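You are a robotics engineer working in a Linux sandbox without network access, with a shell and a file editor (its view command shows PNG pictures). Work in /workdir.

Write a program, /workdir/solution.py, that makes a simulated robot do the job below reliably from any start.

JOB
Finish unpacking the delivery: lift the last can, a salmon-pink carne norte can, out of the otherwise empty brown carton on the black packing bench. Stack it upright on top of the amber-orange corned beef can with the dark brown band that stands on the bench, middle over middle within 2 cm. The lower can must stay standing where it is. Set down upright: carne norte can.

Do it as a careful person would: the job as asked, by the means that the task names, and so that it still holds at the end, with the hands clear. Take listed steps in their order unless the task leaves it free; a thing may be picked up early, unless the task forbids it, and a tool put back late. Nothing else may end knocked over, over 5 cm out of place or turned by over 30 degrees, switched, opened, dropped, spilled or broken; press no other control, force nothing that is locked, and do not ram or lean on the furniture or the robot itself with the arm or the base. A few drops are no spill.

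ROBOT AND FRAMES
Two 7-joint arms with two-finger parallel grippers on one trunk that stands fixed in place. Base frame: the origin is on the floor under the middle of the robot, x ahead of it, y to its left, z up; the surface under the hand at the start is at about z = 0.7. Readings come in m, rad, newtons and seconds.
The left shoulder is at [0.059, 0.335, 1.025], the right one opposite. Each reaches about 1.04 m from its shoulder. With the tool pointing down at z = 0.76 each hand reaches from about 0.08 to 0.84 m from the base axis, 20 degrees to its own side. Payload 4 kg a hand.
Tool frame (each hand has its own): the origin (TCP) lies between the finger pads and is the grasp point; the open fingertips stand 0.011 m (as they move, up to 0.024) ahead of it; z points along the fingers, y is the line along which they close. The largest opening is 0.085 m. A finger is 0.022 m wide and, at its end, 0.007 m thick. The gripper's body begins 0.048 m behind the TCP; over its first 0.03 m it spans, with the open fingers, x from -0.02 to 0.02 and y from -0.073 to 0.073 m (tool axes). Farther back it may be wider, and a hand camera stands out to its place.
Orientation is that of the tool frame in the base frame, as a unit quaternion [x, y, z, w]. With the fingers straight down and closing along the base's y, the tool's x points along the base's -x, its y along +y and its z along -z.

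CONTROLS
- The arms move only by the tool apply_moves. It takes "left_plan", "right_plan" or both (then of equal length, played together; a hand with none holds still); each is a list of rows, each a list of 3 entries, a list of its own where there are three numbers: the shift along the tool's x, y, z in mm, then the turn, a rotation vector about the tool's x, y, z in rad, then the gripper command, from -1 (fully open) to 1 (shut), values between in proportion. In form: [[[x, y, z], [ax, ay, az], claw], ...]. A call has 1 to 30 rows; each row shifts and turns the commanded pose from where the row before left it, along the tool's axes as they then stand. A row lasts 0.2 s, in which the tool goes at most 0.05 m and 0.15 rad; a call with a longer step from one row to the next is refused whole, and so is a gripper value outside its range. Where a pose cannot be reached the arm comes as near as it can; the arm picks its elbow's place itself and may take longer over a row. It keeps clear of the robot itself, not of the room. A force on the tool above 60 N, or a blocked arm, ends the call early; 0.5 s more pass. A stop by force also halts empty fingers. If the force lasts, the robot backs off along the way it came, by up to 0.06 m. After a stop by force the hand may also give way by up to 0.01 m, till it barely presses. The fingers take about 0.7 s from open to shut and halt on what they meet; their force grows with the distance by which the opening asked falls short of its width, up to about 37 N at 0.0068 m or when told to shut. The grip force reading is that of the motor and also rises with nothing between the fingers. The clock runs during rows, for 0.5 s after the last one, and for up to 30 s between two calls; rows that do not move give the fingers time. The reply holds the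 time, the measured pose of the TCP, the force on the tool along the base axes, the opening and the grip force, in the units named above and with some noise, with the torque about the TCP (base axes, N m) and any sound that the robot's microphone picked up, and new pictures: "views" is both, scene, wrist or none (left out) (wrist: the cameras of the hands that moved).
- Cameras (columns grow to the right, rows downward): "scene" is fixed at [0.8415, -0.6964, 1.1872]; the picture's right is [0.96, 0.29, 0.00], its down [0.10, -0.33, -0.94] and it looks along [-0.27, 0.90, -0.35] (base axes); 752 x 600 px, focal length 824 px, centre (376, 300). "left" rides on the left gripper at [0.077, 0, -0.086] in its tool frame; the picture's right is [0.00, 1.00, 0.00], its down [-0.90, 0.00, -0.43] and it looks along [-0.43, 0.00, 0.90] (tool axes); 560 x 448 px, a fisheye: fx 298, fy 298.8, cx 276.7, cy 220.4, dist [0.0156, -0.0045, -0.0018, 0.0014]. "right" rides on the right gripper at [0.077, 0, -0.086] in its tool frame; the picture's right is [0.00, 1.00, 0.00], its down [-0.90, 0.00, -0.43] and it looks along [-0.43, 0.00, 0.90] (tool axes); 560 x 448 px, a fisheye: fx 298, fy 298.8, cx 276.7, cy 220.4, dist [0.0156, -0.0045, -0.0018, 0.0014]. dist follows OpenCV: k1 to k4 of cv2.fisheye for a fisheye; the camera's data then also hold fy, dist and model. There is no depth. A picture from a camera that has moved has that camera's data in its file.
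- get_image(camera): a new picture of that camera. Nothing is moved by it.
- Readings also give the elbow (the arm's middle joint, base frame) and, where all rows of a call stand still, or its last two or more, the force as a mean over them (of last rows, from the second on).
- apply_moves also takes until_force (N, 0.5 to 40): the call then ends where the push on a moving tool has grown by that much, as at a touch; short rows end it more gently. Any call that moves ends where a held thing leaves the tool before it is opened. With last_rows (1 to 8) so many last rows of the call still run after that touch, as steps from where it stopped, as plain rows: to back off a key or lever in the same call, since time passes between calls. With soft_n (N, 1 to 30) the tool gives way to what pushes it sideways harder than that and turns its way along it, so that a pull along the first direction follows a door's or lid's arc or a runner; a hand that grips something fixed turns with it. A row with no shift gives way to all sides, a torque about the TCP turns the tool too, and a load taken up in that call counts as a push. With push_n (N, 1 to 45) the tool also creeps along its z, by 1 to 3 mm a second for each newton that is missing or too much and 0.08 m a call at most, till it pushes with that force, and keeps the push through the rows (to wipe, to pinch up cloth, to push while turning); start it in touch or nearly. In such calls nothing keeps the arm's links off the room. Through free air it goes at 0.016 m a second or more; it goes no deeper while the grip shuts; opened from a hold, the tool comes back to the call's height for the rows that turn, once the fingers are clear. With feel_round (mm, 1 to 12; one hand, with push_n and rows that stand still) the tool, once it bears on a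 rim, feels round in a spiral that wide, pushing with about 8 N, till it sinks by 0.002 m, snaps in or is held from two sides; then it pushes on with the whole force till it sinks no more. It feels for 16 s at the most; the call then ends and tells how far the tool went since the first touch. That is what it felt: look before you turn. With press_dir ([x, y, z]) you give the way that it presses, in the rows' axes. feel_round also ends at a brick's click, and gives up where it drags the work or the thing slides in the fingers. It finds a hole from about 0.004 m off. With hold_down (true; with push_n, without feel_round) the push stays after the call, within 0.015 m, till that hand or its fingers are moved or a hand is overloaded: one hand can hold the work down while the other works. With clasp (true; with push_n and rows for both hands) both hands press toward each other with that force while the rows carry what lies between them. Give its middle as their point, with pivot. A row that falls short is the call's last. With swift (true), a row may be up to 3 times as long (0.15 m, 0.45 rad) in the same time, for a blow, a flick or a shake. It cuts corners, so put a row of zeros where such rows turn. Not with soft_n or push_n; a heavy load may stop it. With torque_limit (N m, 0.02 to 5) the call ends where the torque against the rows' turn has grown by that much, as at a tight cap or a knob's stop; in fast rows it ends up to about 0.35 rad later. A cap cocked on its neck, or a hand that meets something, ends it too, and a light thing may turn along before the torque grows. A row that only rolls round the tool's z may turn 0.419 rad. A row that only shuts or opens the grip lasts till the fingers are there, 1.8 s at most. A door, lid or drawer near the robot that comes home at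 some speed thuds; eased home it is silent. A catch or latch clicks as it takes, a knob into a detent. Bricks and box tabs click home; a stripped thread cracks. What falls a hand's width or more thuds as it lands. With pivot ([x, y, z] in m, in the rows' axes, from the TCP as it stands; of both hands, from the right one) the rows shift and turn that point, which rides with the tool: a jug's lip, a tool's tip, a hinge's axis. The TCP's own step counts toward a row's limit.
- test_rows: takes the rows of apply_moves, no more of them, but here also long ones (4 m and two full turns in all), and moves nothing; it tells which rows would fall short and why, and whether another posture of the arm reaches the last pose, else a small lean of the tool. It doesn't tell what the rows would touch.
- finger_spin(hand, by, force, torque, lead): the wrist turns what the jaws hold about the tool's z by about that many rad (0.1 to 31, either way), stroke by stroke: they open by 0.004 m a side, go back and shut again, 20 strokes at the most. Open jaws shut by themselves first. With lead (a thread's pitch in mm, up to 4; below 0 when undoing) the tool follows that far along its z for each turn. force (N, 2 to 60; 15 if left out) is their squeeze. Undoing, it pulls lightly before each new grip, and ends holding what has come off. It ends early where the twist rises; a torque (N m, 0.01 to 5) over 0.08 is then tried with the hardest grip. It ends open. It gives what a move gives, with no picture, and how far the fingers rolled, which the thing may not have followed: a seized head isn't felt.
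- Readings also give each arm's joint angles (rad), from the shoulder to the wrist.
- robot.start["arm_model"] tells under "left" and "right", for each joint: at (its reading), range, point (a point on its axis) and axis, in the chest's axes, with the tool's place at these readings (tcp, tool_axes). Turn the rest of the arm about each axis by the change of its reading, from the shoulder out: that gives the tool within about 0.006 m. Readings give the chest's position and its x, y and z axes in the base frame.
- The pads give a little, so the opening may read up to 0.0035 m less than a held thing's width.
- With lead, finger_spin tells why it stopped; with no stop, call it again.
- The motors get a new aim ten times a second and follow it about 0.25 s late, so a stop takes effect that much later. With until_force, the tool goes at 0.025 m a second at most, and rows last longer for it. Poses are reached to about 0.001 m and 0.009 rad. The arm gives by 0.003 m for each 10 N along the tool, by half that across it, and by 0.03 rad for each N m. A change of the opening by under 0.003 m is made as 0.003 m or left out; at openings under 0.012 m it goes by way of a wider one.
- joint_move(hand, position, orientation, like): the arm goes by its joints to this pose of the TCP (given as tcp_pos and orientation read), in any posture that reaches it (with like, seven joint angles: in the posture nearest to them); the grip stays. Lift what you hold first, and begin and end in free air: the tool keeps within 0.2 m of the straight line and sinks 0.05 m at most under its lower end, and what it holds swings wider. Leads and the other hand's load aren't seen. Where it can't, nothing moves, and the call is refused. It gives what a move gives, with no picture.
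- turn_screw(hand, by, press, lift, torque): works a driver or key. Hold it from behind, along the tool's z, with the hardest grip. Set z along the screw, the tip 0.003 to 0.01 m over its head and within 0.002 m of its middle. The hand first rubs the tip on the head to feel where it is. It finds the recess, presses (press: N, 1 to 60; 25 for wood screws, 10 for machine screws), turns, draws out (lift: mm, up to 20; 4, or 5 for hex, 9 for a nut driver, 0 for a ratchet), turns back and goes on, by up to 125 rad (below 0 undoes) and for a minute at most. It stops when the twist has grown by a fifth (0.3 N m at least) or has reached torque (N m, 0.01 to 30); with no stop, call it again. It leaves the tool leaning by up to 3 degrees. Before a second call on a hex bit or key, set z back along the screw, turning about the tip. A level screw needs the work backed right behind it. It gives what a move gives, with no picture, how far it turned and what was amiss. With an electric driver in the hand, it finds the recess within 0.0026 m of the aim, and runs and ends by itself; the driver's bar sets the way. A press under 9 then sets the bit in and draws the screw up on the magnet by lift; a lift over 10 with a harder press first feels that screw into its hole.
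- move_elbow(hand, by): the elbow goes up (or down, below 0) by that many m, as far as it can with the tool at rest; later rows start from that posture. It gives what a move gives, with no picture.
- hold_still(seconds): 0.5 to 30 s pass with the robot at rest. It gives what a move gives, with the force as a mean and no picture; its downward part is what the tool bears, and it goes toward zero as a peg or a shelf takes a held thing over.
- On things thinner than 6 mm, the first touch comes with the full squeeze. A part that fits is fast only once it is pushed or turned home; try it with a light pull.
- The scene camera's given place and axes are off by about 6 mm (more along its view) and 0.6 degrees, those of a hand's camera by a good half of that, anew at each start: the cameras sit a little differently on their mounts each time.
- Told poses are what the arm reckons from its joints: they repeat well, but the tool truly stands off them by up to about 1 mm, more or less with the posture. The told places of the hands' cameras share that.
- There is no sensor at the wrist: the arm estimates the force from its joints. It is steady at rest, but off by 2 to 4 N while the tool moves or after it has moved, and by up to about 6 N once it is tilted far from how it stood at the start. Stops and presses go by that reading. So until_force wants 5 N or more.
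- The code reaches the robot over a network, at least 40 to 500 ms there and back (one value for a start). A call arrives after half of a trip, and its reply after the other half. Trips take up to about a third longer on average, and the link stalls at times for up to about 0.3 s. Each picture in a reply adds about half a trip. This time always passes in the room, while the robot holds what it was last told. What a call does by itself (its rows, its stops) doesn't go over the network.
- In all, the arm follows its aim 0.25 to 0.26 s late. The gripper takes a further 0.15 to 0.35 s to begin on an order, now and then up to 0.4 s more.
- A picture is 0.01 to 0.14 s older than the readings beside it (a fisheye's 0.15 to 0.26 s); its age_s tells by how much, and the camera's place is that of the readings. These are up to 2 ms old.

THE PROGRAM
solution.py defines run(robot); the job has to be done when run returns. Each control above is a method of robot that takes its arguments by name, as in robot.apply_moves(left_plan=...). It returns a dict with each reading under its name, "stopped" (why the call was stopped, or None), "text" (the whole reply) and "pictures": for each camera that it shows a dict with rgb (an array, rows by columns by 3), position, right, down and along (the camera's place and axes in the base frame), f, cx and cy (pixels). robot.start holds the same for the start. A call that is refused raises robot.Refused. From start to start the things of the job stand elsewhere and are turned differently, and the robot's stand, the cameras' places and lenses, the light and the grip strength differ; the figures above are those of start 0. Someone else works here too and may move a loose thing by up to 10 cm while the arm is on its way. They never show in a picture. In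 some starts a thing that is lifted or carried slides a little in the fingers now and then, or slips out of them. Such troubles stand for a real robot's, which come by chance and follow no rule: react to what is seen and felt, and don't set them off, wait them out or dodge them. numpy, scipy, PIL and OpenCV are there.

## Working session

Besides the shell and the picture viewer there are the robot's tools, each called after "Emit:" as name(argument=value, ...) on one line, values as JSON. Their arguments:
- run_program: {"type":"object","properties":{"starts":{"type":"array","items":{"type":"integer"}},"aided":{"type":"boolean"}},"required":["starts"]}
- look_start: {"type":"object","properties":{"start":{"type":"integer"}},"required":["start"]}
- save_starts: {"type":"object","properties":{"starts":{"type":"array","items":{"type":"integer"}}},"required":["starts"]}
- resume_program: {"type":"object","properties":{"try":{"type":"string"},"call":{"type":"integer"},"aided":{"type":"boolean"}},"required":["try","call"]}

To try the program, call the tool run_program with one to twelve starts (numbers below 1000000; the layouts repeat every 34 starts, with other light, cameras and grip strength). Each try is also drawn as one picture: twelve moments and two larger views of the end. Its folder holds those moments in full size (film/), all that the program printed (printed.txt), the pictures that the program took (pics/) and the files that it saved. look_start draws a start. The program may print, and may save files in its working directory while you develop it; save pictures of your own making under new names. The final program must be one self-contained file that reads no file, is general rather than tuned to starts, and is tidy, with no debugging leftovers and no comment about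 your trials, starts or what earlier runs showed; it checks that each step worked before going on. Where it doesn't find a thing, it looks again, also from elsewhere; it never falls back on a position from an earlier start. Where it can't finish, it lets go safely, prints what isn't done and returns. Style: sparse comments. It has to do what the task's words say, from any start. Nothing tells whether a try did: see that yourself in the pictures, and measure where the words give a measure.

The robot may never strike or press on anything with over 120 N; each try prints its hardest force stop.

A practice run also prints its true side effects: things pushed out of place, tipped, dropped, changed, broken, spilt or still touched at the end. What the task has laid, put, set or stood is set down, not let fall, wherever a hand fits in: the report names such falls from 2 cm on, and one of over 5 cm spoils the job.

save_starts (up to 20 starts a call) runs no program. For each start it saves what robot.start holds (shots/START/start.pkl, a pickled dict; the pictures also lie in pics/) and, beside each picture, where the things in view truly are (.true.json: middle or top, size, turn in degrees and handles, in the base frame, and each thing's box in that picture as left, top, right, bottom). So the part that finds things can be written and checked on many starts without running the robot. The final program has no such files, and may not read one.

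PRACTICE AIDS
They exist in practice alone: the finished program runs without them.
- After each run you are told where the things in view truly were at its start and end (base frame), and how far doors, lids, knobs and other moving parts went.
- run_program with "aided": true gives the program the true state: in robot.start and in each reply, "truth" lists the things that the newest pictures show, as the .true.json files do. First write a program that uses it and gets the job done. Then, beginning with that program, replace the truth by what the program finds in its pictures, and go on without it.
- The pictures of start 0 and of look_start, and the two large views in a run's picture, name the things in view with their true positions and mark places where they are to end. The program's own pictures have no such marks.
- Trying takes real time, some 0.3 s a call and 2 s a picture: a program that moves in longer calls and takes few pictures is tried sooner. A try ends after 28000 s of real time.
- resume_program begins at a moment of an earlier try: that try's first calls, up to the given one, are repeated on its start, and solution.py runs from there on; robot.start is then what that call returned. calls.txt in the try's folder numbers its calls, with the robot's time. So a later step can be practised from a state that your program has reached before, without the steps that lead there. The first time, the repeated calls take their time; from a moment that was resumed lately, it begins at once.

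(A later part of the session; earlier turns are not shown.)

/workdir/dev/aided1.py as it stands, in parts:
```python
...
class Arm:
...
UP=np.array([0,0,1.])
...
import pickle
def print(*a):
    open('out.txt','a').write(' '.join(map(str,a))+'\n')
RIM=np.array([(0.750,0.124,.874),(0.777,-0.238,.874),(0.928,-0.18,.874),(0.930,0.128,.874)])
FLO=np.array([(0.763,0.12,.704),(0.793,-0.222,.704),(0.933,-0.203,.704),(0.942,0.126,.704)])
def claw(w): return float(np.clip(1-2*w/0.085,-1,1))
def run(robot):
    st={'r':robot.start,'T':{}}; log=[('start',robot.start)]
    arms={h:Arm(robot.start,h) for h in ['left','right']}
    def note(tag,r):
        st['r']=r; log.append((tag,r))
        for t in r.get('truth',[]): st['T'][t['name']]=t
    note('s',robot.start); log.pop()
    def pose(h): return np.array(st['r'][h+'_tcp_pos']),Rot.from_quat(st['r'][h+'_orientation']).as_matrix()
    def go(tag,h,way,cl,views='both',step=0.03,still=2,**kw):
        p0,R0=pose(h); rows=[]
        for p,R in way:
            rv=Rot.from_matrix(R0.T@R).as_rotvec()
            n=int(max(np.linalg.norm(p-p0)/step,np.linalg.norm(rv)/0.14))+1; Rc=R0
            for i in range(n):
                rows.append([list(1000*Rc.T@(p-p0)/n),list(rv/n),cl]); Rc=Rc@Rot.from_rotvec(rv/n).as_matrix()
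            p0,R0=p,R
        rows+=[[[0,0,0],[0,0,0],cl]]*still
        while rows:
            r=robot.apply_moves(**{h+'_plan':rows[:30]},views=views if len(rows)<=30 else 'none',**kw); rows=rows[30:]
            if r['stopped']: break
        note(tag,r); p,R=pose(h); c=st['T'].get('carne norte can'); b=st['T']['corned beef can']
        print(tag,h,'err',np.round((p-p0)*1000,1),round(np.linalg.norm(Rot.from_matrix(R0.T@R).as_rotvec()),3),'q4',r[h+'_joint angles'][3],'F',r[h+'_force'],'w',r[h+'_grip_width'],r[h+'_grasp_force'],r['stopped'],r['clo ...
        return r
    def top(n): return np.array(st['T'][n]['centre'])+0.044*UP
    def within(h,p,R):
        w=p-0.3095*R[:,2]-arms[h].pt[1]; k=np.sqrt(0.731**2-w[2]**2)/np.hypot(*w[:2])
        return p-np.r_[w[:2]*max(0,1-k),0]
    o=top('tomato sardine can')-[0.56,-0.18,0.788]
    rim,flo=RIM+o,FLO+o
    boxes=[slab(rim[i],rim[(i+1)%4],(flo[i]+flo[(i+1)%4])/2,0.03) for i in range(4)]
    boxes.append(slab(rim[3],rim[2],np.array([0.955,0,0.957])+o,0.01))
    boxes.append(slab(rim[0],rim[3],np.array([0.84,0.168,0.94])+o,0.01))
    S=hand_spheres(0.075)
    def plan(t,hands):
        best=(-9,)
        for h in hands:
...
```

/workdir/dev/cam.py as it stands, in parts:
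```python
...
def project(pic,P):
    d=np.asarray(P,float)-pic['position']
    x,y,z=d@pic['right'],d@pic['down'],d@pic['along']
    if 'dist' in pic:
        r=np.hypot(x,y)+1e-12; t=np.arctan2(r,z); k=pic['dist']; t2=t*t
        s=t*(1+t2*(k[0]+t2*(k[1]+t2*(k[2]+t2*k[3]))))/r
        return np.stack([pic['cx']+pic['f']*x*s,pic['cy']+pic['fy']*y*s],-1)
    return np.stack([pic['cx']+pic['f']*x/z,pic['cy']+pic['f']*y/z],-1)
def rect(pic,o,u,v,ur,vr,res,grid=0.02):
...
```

```bash
cd /workdir; for s in 10 27; do echo == $s; grep -E "^(shut|lift|lost|plan)" runs/005_start$s/out.txt | cut -c1-330; done; for s in 2 5 6 7 16 25 28 35; do echo == $s;  grep -E "^(shut|lift2|over|set|open)" runs/005_start$s/out.txt | sed -E 's/ (left|right) err.* w / /; s/stopped in row.*got/STOP/' | cut -c1-200; done; python3 -c "
import pickle
L=pickle.load(open('runs/005_start10/log.pkl','rb'))
for t,r in L:
    for x in r.get('truth',[]):
        if x['name']=='can carton': print(t,x)
" | head -3
```

```text
== 10
plan right (35, np.int64(31), 0.025, np.float64(0.010828614055886414))
plan right (35, np.int64(31), 0.025, np.float64(0.010828614055886414))
shut right err [-0.3 -0.4  0.5] 0.002 q4 0.634 F [2.1, -2.0, -0.6] w 0.0532 22.9 None 32.8 | [0.884, -0.144, 0.748] 0 [-11.   1.  17.] [0.466, 0.077, 0.744]
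lift1 right err [ 0.   0.2 -0.8] 0.003 q4 0.604 F [1.4, 0.1, -1.3] w 0.0532 22.7 None 35.0 | [0.883, -0.143, 0.797] 0 [-11.   1.  16.] [0.466, 0.077, 0.744]
lift2 right err [  0.6   0.7 -77.8] 0.006 q4 0.503 F [1.4, -1.8, -0.9] w 0.0216 2.5 stopped in row 4 (right hand): the held thing left the tool; the commanded pose is now the measured one 36.7 | [0.881, -0.143, 0.748] 0 [-74.   1. 120.] [0.466, 0.077, 0.744]
lost right err [0.  0.1 0.1] 0.004 q4 0.504 F [1.5, -2.7, -0.4] w 0.0853 0.1 None 41.6 | [0.881, -0.143, 0.748] 0 [-74.   0. 120.] [0.466, 0.077, 0.744]
== 27
plan left (-35, np.int64(32), 0.025, np.float64(0.012565129120841463))
plan left (-35, np.int64(32), 0.025, np.float64(0.012565129120841463))
shut left err [ 0.3 -0.3  0.2] 0.008 q4 0.297 F [0.5, 0.7, 1.4] w 0.053 24.8 None 32.2 | [0.884, 0.009, 0.748] 0 [-10.  -1.  16.] [0.599, 0.232, 0.744]
lift1 left err [-1.2 -0.1 -1. ] 0.006 q4 0.312 F [-2.0, -0.1, 0.3] w 0.0 1.8 stopped in row 7 (left hand): the held thing left the tool; the commanded pose is now the measured one 34.8 | [0.88, 0.008, 0.748] 0 [-36.   1.  58.] [0.599, 0.232, 0.744]
lift2 left err [ 0.3  0.2 -0.1] 0.004 q4 0.3 F [-0.8, -0.3, -0.7] w 0.0 19.1 None 37.5 | [0.88, 0.008, 0.748] 0 [-95.  -6. 199.] [0.599, 0.232, 0.744]
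lost left err [ 0.   0.1 -0.1] 0.0 q4 0.3 F [-0.9, -0.1, -0.7] w 0.0853 0.2 None 42.3 | [0.88, 0.008, 0.748] 0 [-95.  -6. 198.] [0.599, 0.232, 0.744]
== 2
shut 0.0532 40.5 None 31.7 | [0.883, -0.043, 0.748] 0 [-10.   0.  16.] [0.585, 0.124, 0.744]
lift2 0.0532 40.9 None 36.7 | [0.862, -0.048, 0.949] 1 [-10.  -0.  15.] [0.585, 0.124, 0.744]
over 0.0532 39.9 None 43.0 | [0.585, 0.125, 0.853] 0 [-9. -0. 16.] [0.585, 0.124, 0.744]
set 0.0532 40.0 STOP 46.3 | [0.585, 0.124, 0.832] 2 [-9. -1. 15.] [0.585, 0.124, 0.744]
open 0.0853 0.1 None 48.5 | [0.586, 0.126, 0.83] 6 [-9. -2. 18.] [0.585, 0.124, 0.744]
== 5
shut 0.0528 26.3 None 32.3 | [0.882, 0.008, 0.748] 0 [-11.  -0.  16.] [0.499, -0.057, 0.744]
lift2 0.0528 26.8 None 37.5 | [0.855, 0.019, 0.949] 0 [-10.  -0.  15.] [0.499, -0.057, 0.744]
over 0.0528 26.6 None 44.2 | [0.498, -0.056, 0.851] 0 [-11.  -0.  16.] [0.499, -0.057, 0.744]
set 0.0524 26.3 STOP 47.5 | [0.499, -0.057, 0.829] 1 [-12.  -0.  17.] [0.499, -0.057, 0.744]
open 0.0852 0.1 None 49.8 | [0.499, -0.058, 0.828] 0 [-12.   0.  18.] [0.499, -0.057, 0.744]
== 6
shut 0.0533 38.7 None 31.2 | [0.883, -0.092, 0.748] 0 [-11.  -0.  17.] [0.573, 0.158, 0.744]
lift2 0.0533 38.5 None 35.9 | [0.873, -0.094, 0.948] 1 [-10.  -0.  17.] [0.573, 0.158, 0.744]
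over 0.0533 38.1 None 42.3 | [0.573, 0.158, 0.851] 0 [-10.  -0.  16.] [0.573, 0.158, 0.744]
set 0.0533 38.5 None 45.7 | [0.574, 0.158, 0.828] 0 [-10.   0.  17.] [0.573, 0.158, 0.744]
open 0.0851 0.1 None 48.2 | [0.574, 0.158, 0.828] 0 [-10.   0.  17.] [0.573, 0.158, 0.744]
== 7
shut 0.053 27.5 None 31.1 | [0.883, -0.042, 0.748] 0 [-10.   0.  16.] [0.678, -0.131, 0.744]
lift2 0.053 27.6 None 35.9 | [0.862, -0.049, 0.949] 0 [-9.  0. 16.] [0.678, -0.131, 0.744]
over 0.053 27.6 None 41.7 | [0.679, -0.131, 0.852] 0 [-9.  0. 16.] [0.678, -0.131, 0.744]
set 0.053 27.5 STOP 45.3 | [0.679, -0.13, 0.829] 0 [-9. -0. 16.] [0.678, -0.131, 0.744]
open 0.0853 0.1 None 47.2 | [0.678, -0.131, 0.828] 0 [-10.   0.  16.] [0.678, -0.131, 0.744]
== 16
shut 0.0532 39.8 None 32.6 | [0.883, -0.042, 0.748] 0 [-10.   0.  18.] [0.672, -0.164, 0.744]
lift2 0.0532 39.4 None 37.7 | [0.86, -0.048, 0.947] 0 [-10.   0.  17.] [0.672, -0.164, 0.744]
over 0.0532 39.8 None 43.8 | [0.673, -0.164, 0.851] 0 [-10.   0.  17.] [0.672, -0.164, 0.744]
set 0.0532 39.3 STOP 47.2 | [0.672, -0.162, 0.832] 1 [-10.  -0.  17.] [0.672, -0.164, 0.744]
open 0.0851 0.0 None 49.3 | [0.67, -0.166, 0.83] 6 [-13.   3.  17.] [0.672, -0.164, 0.744]
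== 25
shut 0.0532 44.0 None 32.5 | [0.883, -0.042, 0.748] 0 [-10.  -0.  17.] [0.458, -0.183, 0.744]
lift2 0.0532 44.2 None 37.5 | [0.86, -0.048, 0.948] 1 [-10.  -0.  16.] [0.458, -0.183, 0.744]
over 0.0524 42.5 None 46.6 | [0.454, -0.186, 0.846] 2 [-17.   1.  19.] [0.458, -0.183, 0.744]
set 0.0524 42.4 STOP 49.4 | [0.458, -0.182, 0.832] 1 [-17.   0.  19.] [0.458, -0.183, 0.744]
open 0.0848 0.1 None 51.6 | [0.459, -0.186, 0.83] 5 [-19.   5.  21.] [0.458, -0.183, 0.744]
== 28
shut 0.0531 35.5 None 32.5 | [0.883, -0.091, 0.748] 0 [-10.   0.  16.] [0.525, 0.147, 0.744]
lift2 0.0531 36.1 None 37.7 | [0.873, -0.094, 0.949] 0 [-9. -0. 16.] [0.525, 0.147, 0.744]
over 0.0529 35.0 None 44.7 | [0.524, 0.146, 0.85] 1 [-13.   0.  16.] [0.525, 0.147, 0.744]
set 0.0529 35.0 None 48.1 | [0.526, 0.148, 0.829] 1 [-12.  -0.  16.] [0.525, 0.147, 0.744]
open 0.0851 0.0 None 50.8 | [0.525, 0.148, 0.828] 0 [-13.  -1.  16.] [0.525, 0.147, 0.744]
== 35
shut 0.0528 36.7 None 31.3 | [0.933, 0.008, 0.748] 0 [-26.   1.  24.] [0.618, 0.152, 0.744]
lift2 0.0528 37.1 None 36.5 | [0.913, 0.013, 0.949] 0 [-26.   0.  24.] [0.618, 0.152, 0.744]
over 0.0528 37.1 None 43.2 | [0.617, 0.153, 0.853] 0 [-25.   0.  23.] [0.618, 0.152, 0.744]
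set 0.0525 35.5 STOP 46.0 | [0.617, 0.152, 0.83] 3 [-31.   0.  27.] [0.618, 0.152, 0.744]
open 0.0851 0.1 None 48.1 | [0.618, 0.152, 0.828] 0 [-33.  -1.  30.] [0.618, 0.152, 0.744]
near {'name': 'can carton', 'centre': [0.84, -0.155, 0.786], 'size': [0.378, 0.2, 0.173], 'yaw': -90.0, 'tilt': 0, 'foot_top_z': [0.7, 0.873]}
down {'name': 'can carton', 'centre': [0.84, -0.155, 0.786], 'size': [0.378, 0.2, 0.173], 'yaw': -90.0, 'tilt': 0, 'foot_top_z': [0.7, 0.873]}
shut {'name': 'can carton', 'centre': [0.841, -0.155, 0.786], 'size': [0.378, 0.2, 0.173], 'yaw': -90.0, 'tilt': 0, 'foot_top_z': [0.7, 0.873]}
```

```bash
cd /workdir; python3 - <<'E'
s=open('dev/aided1.py').read()
head=s[:s.index("    o=top('tomato sardine can')")].replace("def print(*a):\n    open('out.txt','a').write(' '.join(map(str,a))+'\\n')\n","")
head=head.replace("""print(tag,h,'err',np.round((p-p0)*1000,1),round(np.linalg.norm(Rot.from_matrix(R0.T@R).as_rotvec()),3),'q4',r[h+'_joint angles'][3],'F',r[h+'_force'],'w',r[h+'_grip_width'],r[h+'_grasp_force'],r['stopped'],r['clock'],'|',c['centre'],c['tilt'],np.round(1000*R.T@(c['centre']-p)),b['centre'])""","""print(tag,p,r[h+'_force'],bool(r['stopped']),r['clock'],'|',c['centre'],c['tilt'],np.round(1000*R.T@(c['centre']-p)),b['centre'],b['tilt'])""")
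head=head.replace("arms={h:Arm(robot.start,h) for h in ['left','right']}","")
open('dev/head.py','w').write(head)
open('solution.py','w').write(head+'''
    h='left' if robot.start['left_grip_width']<0.06 else 'right'
    note('x',{**st['r'],**robot.get_image(camera='scene')})
    for off in [(0,0),(2.5,0),(0,-2.5),(-2,2),(-3,-2)]:
        e=top('corned beef can')-top('carne norte can'); p1,R=pose(h); o=np.r_[off,0]/1000
        print(off)
        go('set',h,[(p1+np.r_[e[:2],0]+o,R),(p1+e+o+(0.088-0.008)*UP,R)],1,step=0.002,until_force=5,views='scene')
        r=robot.apply_moves(**{h+'_plan':[[[0,0,0],[0,0,0],1]]*2},push_n=6,feel_round=5,press_dir=list(R.T@-UP))
        print(r['stopped'],[l for l in r['text'].splitlines() if ':' not in l or 'feel' in l or 'felt' in l]); note('f',r)
        go('felt',h,[],1,views='scene')
        p1,R=pose(h); go('up',h,[(p1+0.015*UP,R)],1,step=0.005,views='scene')
''')
E
```

```text
(no output)
```

Emit:
resume_program(try="runs/005_start2", call=11, aided=true)

```text
start 2: the program ran to its end; ended at 160 s after 21 calls; force stops 0; side effects: can top is still touched; picture: runs/006_start2/film.png
truly, at the start (base frame, m): carne norte can middle [0.883, -0.042, 0.748], turned -90.0 degrees; corned beef can middle [0.585, 0.124, 0.744], turned 100.0 degrees; tomato sardine can middle [0.56, -0.18, 0.744], turned -90.0 degrees; corn chip bag middle [0.698, 0.345, 0.887], turned 101.0 degrees; corn chip bag middle [0.696, 0.355, 0.846], turned 90.0 degrees; can carton front flap middle [0.744, -0.05, 0.833], turned to 252.0 degrees (shut 0.0, open 130.0); cheese puff bag middle [0.681, 0.438, 0.877], turned -97.0 degrees; snack carton right flap middle [0.762, 0.206, 0.843], turned to 184.0 degrees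 (shut 0.0, open 130.0); cracker bag middle [0.713, 0.37, 0.813], turned -76.0 degrees; snack carton front flap middle [0.616, 0.443, 0.792], turned to 250.0 degrees (shut 0.0, open 130.0); can carton left flap middle [0.838, 0.148, 0.904], turned to 118.0 degrees (shut 0.0, open 130.0); choco bite bag middle [0.714, 0.303, 0.751], turned -82.0 degrees; can carton right flap middle [0.867, -0.233, 0.838], turned to 232.0 degrees (shut 0.0, open 130.0); choco bite bag middle [0.843, 0.305, 0.876], turned -107.0 degrees; cheese puff bag middle [0.815, 0.346, 0.846], turned 85.0 degrees; wafer bag middle [0.684, 0.544, 0.896], turned -101.0 degrees
truly, at the end (base frame, m): carne norte can middle [0.577, 0.119, 0.843], turned -79.0 degrees; corned beef can middle [0.572, 0.116, 0.744], turned 111.0 degrees; corn chip bag middle [0.698, 0.345, 0.887], turned 101.0 degrees; snack carton right flap middle [0.762, 0.206, 0.843], turned to 184.0 degrees (shut 0.0, open 130.0); cheese puff bag middle [0.681, 0.438, 0.877], turned -97.0 degrees; corn chip bag middle [0.696, 0.355, 0.846], turned 90.0 degrees; can carton front flap middle [0.744, -0.05, 0.833], turned to 252.0 degrees (shut 0.0, open 130.0); choco bite bag middle [0.714, 0.303, 0.751], turned -82.0 degrees; can carton left flap middle [0.838, 0.148, 0.904], turned to 118.0 degrees (shut 0.0, open 130.0); wafer bag middle [0.684, 0.544, 0.896], turned -101.0 degrees; snack carton front flap middle [0.616, 0.443, 0.792], turned to 250.0 degrees (shut 0.0, open 130.0); cracker bag middle [0.713, 0.37, 0.813], turned -76.0 degrees; choco bite bag middle [0.824, 0.417, 0.912], turned 128.0 degrees; cracker bag middle [0.723, 0.346, 0.736], turned -106.0 degrees; milk candy bag middle [0.699, 0.552, 0.863], turned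 -14.0 degrees; cheese puff bag middle [0.815, 0.346, 0.846], turned 85.0 degrees
truly, parts that move: can carton front flap turns from 0 (shut) to 130 (open) degrees: 252 at the start, 252 to 252 on the way, 252 at the end; snack carton right flap turns from 0 (shut) to 130 (open) degrees: 184 at the start, 184 to 184 on the way, 184 at the end; snack carton front flap turns from 0 (shut) to 130 (open) degrees: 250 at the start, 250 to 250 on the way, 250 at the end; can carton left flap turns from 0 (shut) to 130 (open) degrees: 118 at the start, 118 to 118 on the way, 118 at the end; can carton right flap turns from 0 (shut) to 130 (open) degrees: 232 at the start, 232 to 232 on the way, 232 at the end; can carton back flap turns from 0 (shut) to 130 (open) degrees: 106 at the start, 106 to 106 on the way, 106 at the end
(0, 0)
set [0.5856 0.1241 0.8467] [-1.2, 0.6, 0.4] True 47.3 | [0.586, 0.124, 0.828] 0 [-9.  0. 16.] [0.585, 0.124, 0.744] 0
None []
felt [0.588  0.1189 0.8493] [-3.3, 3.0, 2.9] False 65.7 | [0.588, 0.119, 0.831] 3 [-9.  0. 16.] [0.584, 0.121, 0.745] 4
up [0.5886 0.1162 0.8607] [-1.4, -0.1, -3.8] False 67.6 | [0.589, 0.116, 0.843] 2 [-9.  0. 15.] [0.58, 0.123, 0.744] 0
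(2.5, 0)
set [0.5827 0.1239 0.8502] [-2.2, -0.5, -1.2] True 71.2 | [0.583, 0.124, 0.833] 2 [-9.  0. 15.] [0.58, 0.123, 0.744] 0
None []
felt [0.5824 0.1209 0.8458] [-3.3, 0.3, -1.5] False 89.5 | [0.582, 0.121, 0.829] 1 [-9. -0. 14.] [0.581, 0.122, 0.744] 1
up [0.5837 0.1198 0.8586] [-2.0, 1.1, -4.9] False 91.4 | [0.583, 0.12, 0.841] 0 [-9. -1. 15.] [0.582, 0.119, 0.744] 0
(0, -2.5)
set [0.5828 0.1162 0.8494] [-2.9, 0.7, -0.4] True 94.0 | [0.583, 0.116, 0.832] 0 [-9.  0. 15.] [0.582, 0.119, 0.744] 0
None []
felt [0.5778 0.1168 0.8453] [-1.4, -2.7, 2.3] False 112.4 | [0.578, 0.117, 0.829] 0 [-8.  0. 14.] [0.577, 0.116, 0.744] 0
up [0.5762 0.1184 0.8562] [-1.2, -0.4, -3.8] False 114.3 | [0.576, 0.119, 0.84] 1 [-8. -0. 14.] [0.576, 0.117, 0.744] 0
(-2, 2)
set [0.5745 0.1186 0.8487] [-2.2, -0.2, 0.0] True 116.9 | [0.574, 0.119, 0.832] 1 [-9. -0. 14.] [0.576, 0.117, 0.744] 0
None []
felt [0.5762 0.1172 0.8454] [-2.6, -3.7, 3.1] False 135.3 | [0.576, 0.117, 0.829] 1 [-9.  0. 14.] [0.575, 0.116, 0.744] 1
up [0.5749 0.1199 0.8575] [-1.9, 0.3, -3.5] False 137.2 | [0.575, 0.12, 0.841] 1 [-9.  0. 14.] [0.573, 0.119, 0.744] 0
(-3, -2)
set [0.5701 0.1171 0.8485] [-1.3, -1.0, -0.6] True 140.0 | [0.57, 0.118, 0.832] 1 [-8. -0. 14.] [0.573, 0.119, 0.744] 0
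None []
felt [0.5771 0.1185 0.8464] [-1.4, 0.5, 3.0] False 158.3 | [0.577, 0.119, 0.831] 6 [-8. -0. 13.] [0.573, 0.116, 0.744] 1
up [0.5772 0.1181 0.8588] [-1.0, -0.6, -3.5] False 160.3 | [0.577, 0.119, 0.843] 6 [-8. -0. 14.] [0.572, 0.116, 0.744] 0
```

```bash
cd /workdir; cat > dev/data.py <<'E'
import pickle,json,glob,numpy as np
def shots():
    for s in range(34):
        d=pickle.load(open(f'/workdir/shots/{s}/start.pkl','rb')); T={}
        for c in ['scene','left','right']:
            for t in json.load(open(f'/workdir/shots/{s}/pics/000_{c}.true.json'))['things']: T.setdefault(t['name'],t)
        yield s,d,T
def runs(pat='00[45]_*'):
    for f in sorted(glob.glob(f'/workdir/runs/{pat}/log.pkl')):
        L=pickle.load(open(f,'rb')); T={}; out=[]
        for tag,r in L:
            T=dict(T)
            for t in r.get('truth',[]): T[t['name']]=t
            out.append((tag,r,T))
        yield f.split('/')[-2],out
E
python3 - <<'E'
import sys; sys.path.insert(0,'dev')
from data import *; import cv2
ims={'open':[], 'mid':[], 'held':[]}
for n,L in runs():
    for tag,r,T in L:
        for h in ['left','right']:
            if h in r['pictures']:
                w=r[h+'_grip_width']
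                k='open' if w>0.08 else 'mid' if w>0.07 else 'held' if w>0.05 else None
                if k: ims[k].append(r['pictures'][h]['rgb'])
o=[ (255*(np.median(np.array(v[:60]),0)/255)**0.6).astype(np.uint8) for v in ims.values()]
for im in o:
    for x in range(0,560,50): cv2.line(im,(x,440),(x,448),(255,255,0)); 
    for y in range(0,448,50): cv2.line(im,(0,y),(8,y),(255,255,0))
cv2.imwrite('dev/m0.png',np.hstack(o)[...,::-1])
P=np.array([[r['pictures'][h][k] for k in ['f','fy','cx','cy']] for s,r,T in shots() for h in ['left','right']]); print(P.min(0),P.max(0))
from scipy.spatial.transform import Rotation as Rot
O=[]
for s,r,T in shots():
  for h in ['left','right']:
    R=Rot.from_quat(r[h+'_orientation']).as_matrix(); p=r['pictures'][h]
    O.append(np.r_[R.T@(p['position']-r[h+'_tcp_pos']),R.T@p['along']])
print(np.mean(O,0).round(4),np.std(O,0).round(4))
E
```

```text
[298.  298.8 276.7 220.4] [298.  298.8 276.7 220.4]
[ 7.680e-02 -1.000e-04 -8.590e-02 -4.305e-01  1.000e-04  9.026e-01] [0.0006 0.0005 0.0008 0.001  0.0012 0.0005]
```

View /workdir/dev/m0.png

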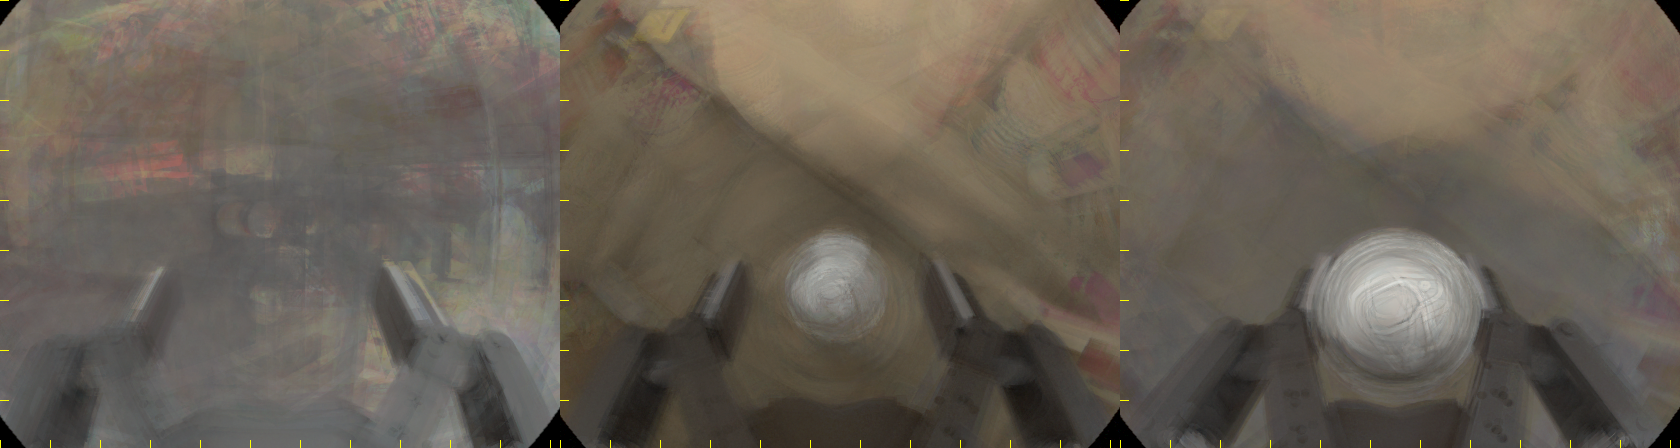

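```bash
cd /workdir; python3 - <<'E'
import sys; sys.path.insert(0,'dev')
from data import *; from cam import *
rows=[]
for n,L in runs():
    if len(L)<16: continue
    row=[]
    D={t:(r,T) for t,r,T in L}
    h='left' if D['shut'][0]['left_grip_width']<0.06 else 'right'; o='left' if h=='right' else 'right'
    for tag,cam,name in [('survey','right','carne norte can'),('above',h,'carne norte can'),('near',h,'carne norte can'),('shut',h,'carne norte can'),('carry',h,'carne norte can'),('carry',h,'corned beef can'),('set',h,'carne norte can'),('away',h,'carne norte can'),('watch',o,'corned beef can'),('side',o,'corned beef can')]:
        r,T=D[tag]; c=np.array(T[name]['centre'])+[0,0,0.044]
        row.append(rect(r['pictures'][cam],c,[0,-1,0],[-1,0,0],(-0.04,0.04),(-0.04,0.04),0.0005,0))
    rows.append(np.hstack(row))
cv2.imwrite('dev/m0.png',np.vstack(rows[:8])[...,::-1])
E
```

```text
(no output)
```

View /workdir/dev/m0.png

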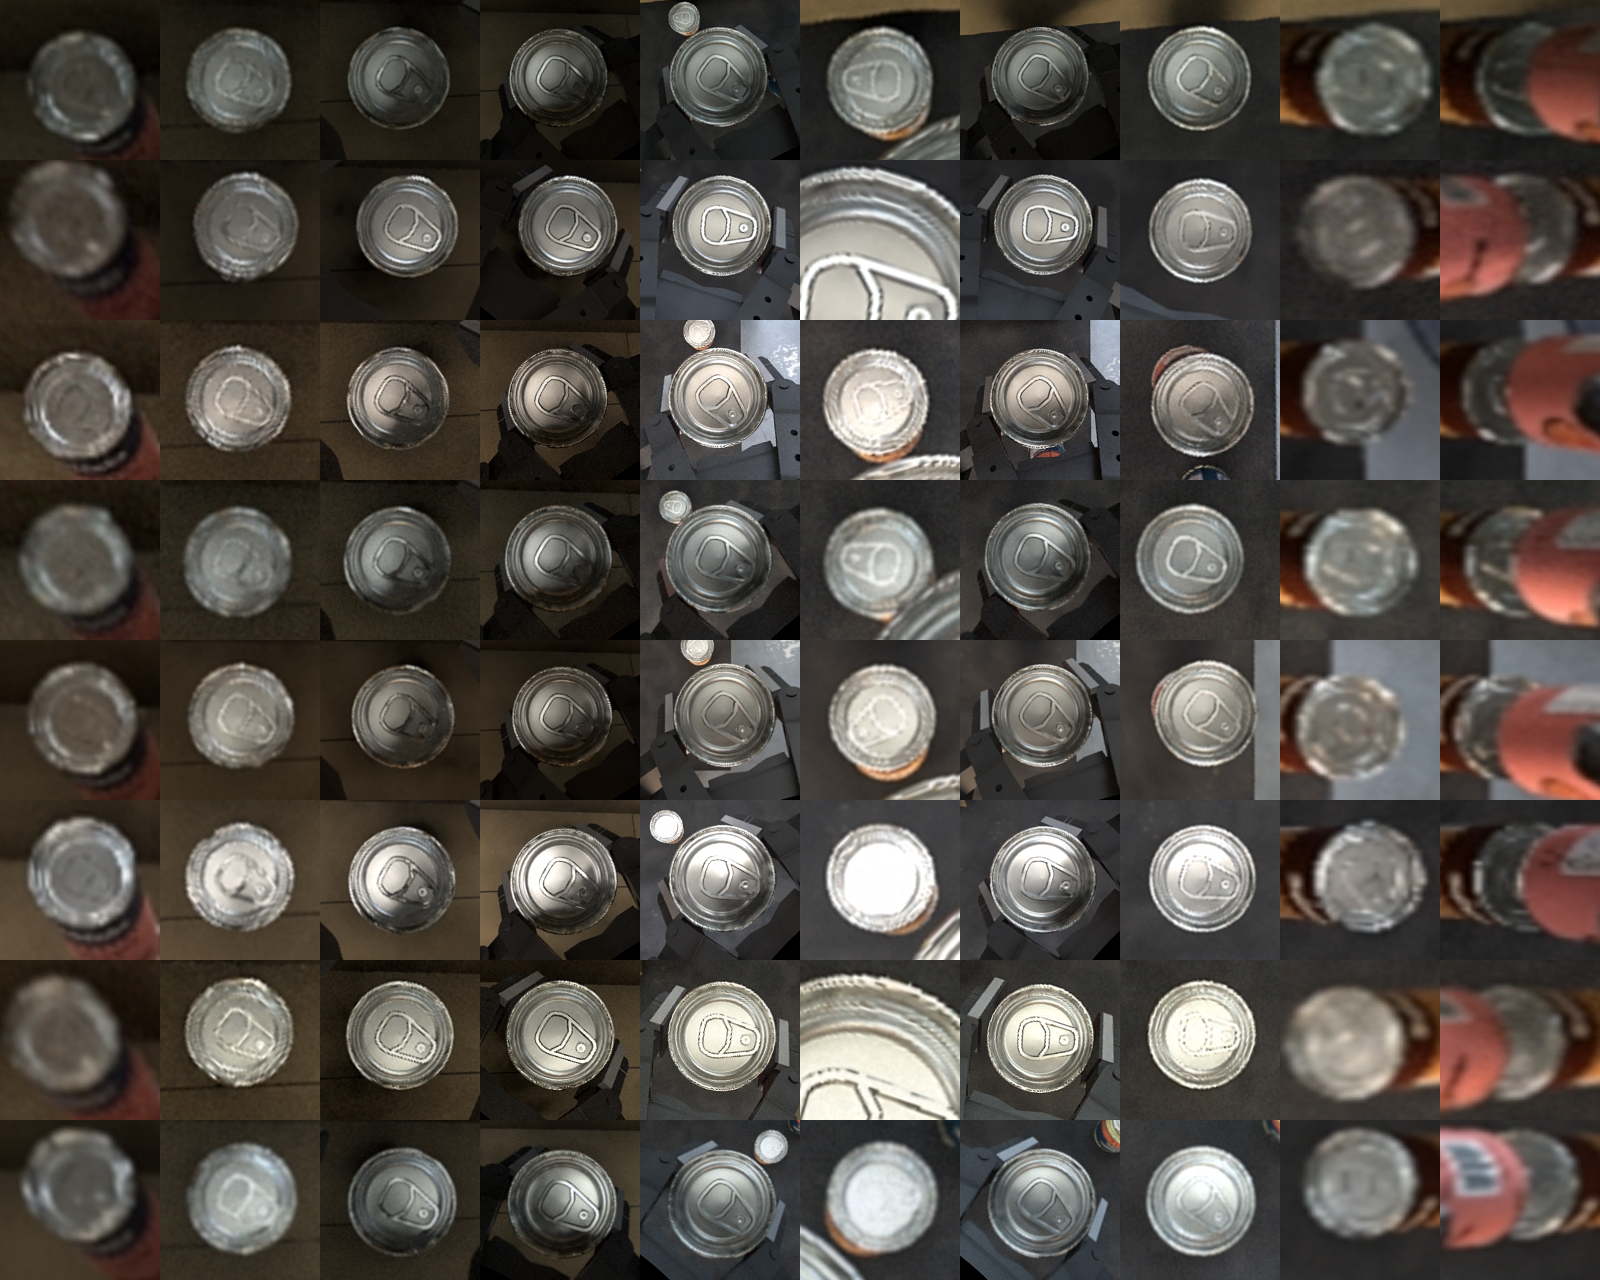

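```bash
cd /workdir; python3 - <<'E'
import sys; sys.path.insert(0,'dev')
from data import *; from cam import *
from scipy.optimize import minimize
a=np.arange(96)*np.pi/48; rr=np.arange(0.016,0.032,0.0002)
def polar(pic,g,c,rr):
    P=c+rr[None,:,None]*np.c_[np.cos(a),np.sin(a),0*a][:,None,:]
    m=project(pic,P).astype(np.float32); return cv2.remap(g,m[...,0],m[...,1],cv2.INTER_CUBIC)
rows=[]
for n,L in runs():
    if len(L)<16: continue
    row=[];D={t:(r,T) for t,r,T in L}; out=[]
    h='left' if D['shut'][0]['left_grip_width']<0.06 else 'right'
    for tag,cam,name in [('above',h,'carne norte can'),('near',h,'carne norte can'),('down',h,'carne norte can'),('lift2',h,'carne norte can'),('carry',h,'carne norte can'),('carry',h,'corned beef can'),('away',h,'carne norte can')]:
        r,T=D[tag]; c=np.array(T[name]['centre'])+[0,0,0.044]; pic=r['pictures'][cam]
        g=np.log(pic['rgb'].astype(np.float32).mean(2)+10)
        f=lambda d:-(np.diff(polar(pic,g,c+np.r_[d,0]/1000,rr[20:]).mean(0))**2).sum()
        d=min(([x,y] for x in np.arange(-5,5.1,1) for y in np.arange(-5,5.1,1)),key=f); d=minimize(f,d,method='Nelder-Mead',options=dict(initial_simplex=d+np.array([[0,0],[.5,0],[0,.5]]))).x
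        p=polar(pic,g,c+np.r_[d,0]/1000,rr); gr=np.diff(p.mean(0)); k=30+np.argmin(gr[30:])
        out.append('%5.1f %5.1f r%.1f'%(d[0],d[1],(rr[k]+0.0001)*1000))
        im=np.clip((p-p.min())/(p.max()-p.min())*255,0,255).astype(np.uint8); im=cv2.cvtColor(cv2.resize(im,(240,120)),cv2.COLOR_GRAY2BGR)
        cv2.polylines(im,[np.c_[np.arange(79)*3+3,60-gr*300].astype(np.int32)],False,(0,0,255),1); cv2.line(im,(159,0),(159,8),(0,255,0),2); row.append(im)
    print(n,' |'.join(out)); rows.append(np.hstack(row))
cv2.imwrite('dev/m0.png',np.vstack(rows[:8]))
E
```

```text
004_start0   0.1   0.9 r26.3 |  1.0   0.9 r25.7 |  1.4   1.0 r24.5 |  1.8   0.3 r24.5 |  1.9   0.9 r24.7 |  0.1   0.3 r26.9 |  1.1   0.5 r26.1
004_start1   7.3  -2.6 r26.3 |  5.7  -2.2 r24.3 |  7.4  -3.4 r25.1 |  6.1  -3.5 r23.9 |  7.5  -0.7 r24.9 |  3.2  -7.0 r29.1 |  4.9  -0.0 r25.9
005_start16   0.5   1.2 r26.3 |  0.9   1.3 r25.5 |  1.1   1.6 r24.9 |  0.8   1.5 r25.1 |  1.7   1.2 r24.7 | -0.6   2.3 r26.5 | -2.2  -1.1 r25.7
005_start2  -0.9   1.5 r27.5 | -0.1   1.6 r26.9 |  0.8   1.0 r26.7 |  1.3   1.6 r26.9 |  0.9   0.9 r26.7 | -1.4   0.9 r27.7 |  0.9   5.1 r27.3
005_start25   1.9  -0.2 r26.5 |  1.8  -1.3 r25.9 |  2.1  -0.8 r24.9 |  2.6  -0.6 r25.3 |  3.1  -2.1 r25.3 |  1.2  -1.0 r26.9 |  3.6  -2.9 r26.3
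005_start28   1.4   0.3 r27.1 |  0.0  -0.7 r26.7 | -0.2  -0.8 r26.5 | -0.4  -1.8 r26.7 |  1.2  -0.9 r26.5 |  1.5  -0.0 r27.1 |  1.0  -1.0 r26.9
005_start35   4.2   0.5 r27.1 |  2.5   0.3 r27.1 |  2.5   0.3 r27.3 |  2.2  -0.7 r27.3 |  2.2  -0.7 r27.3 |  3.6  -0.9 r28.3 |  3.0  -0.7 r27.1
005_start5   1.0  -0.8 r27.7 | -0.8  -0.8 r27.3 | -1.5  -1.0 r27.1 | -1.1  -1.2 r27.3 | -1.8  -0.9 r27.3 |  1.8  -1.0 r27.9 | -0.1  -0.3 r27.5
005_start6  -0.0   1.7 r26.9 | -0.0   1.6 r26.7 |  0.3   1.3 r26.3 | -0.1   1.0 r26.5 | -0.6   0.4 r26.5 | -0.8   1.2 r27.1 | -0.9   1.3 r26.9
005_start7  -0.4   5.0 r26.5 | -0.8   4.4 r25.7 | -0.1   4.5 r24.5 |  0.3   4.2 r24.9 |  1.6   4.0 r24.5 | -0.4   4.6 r26.7 |  0.6   4.8 r26.1
```

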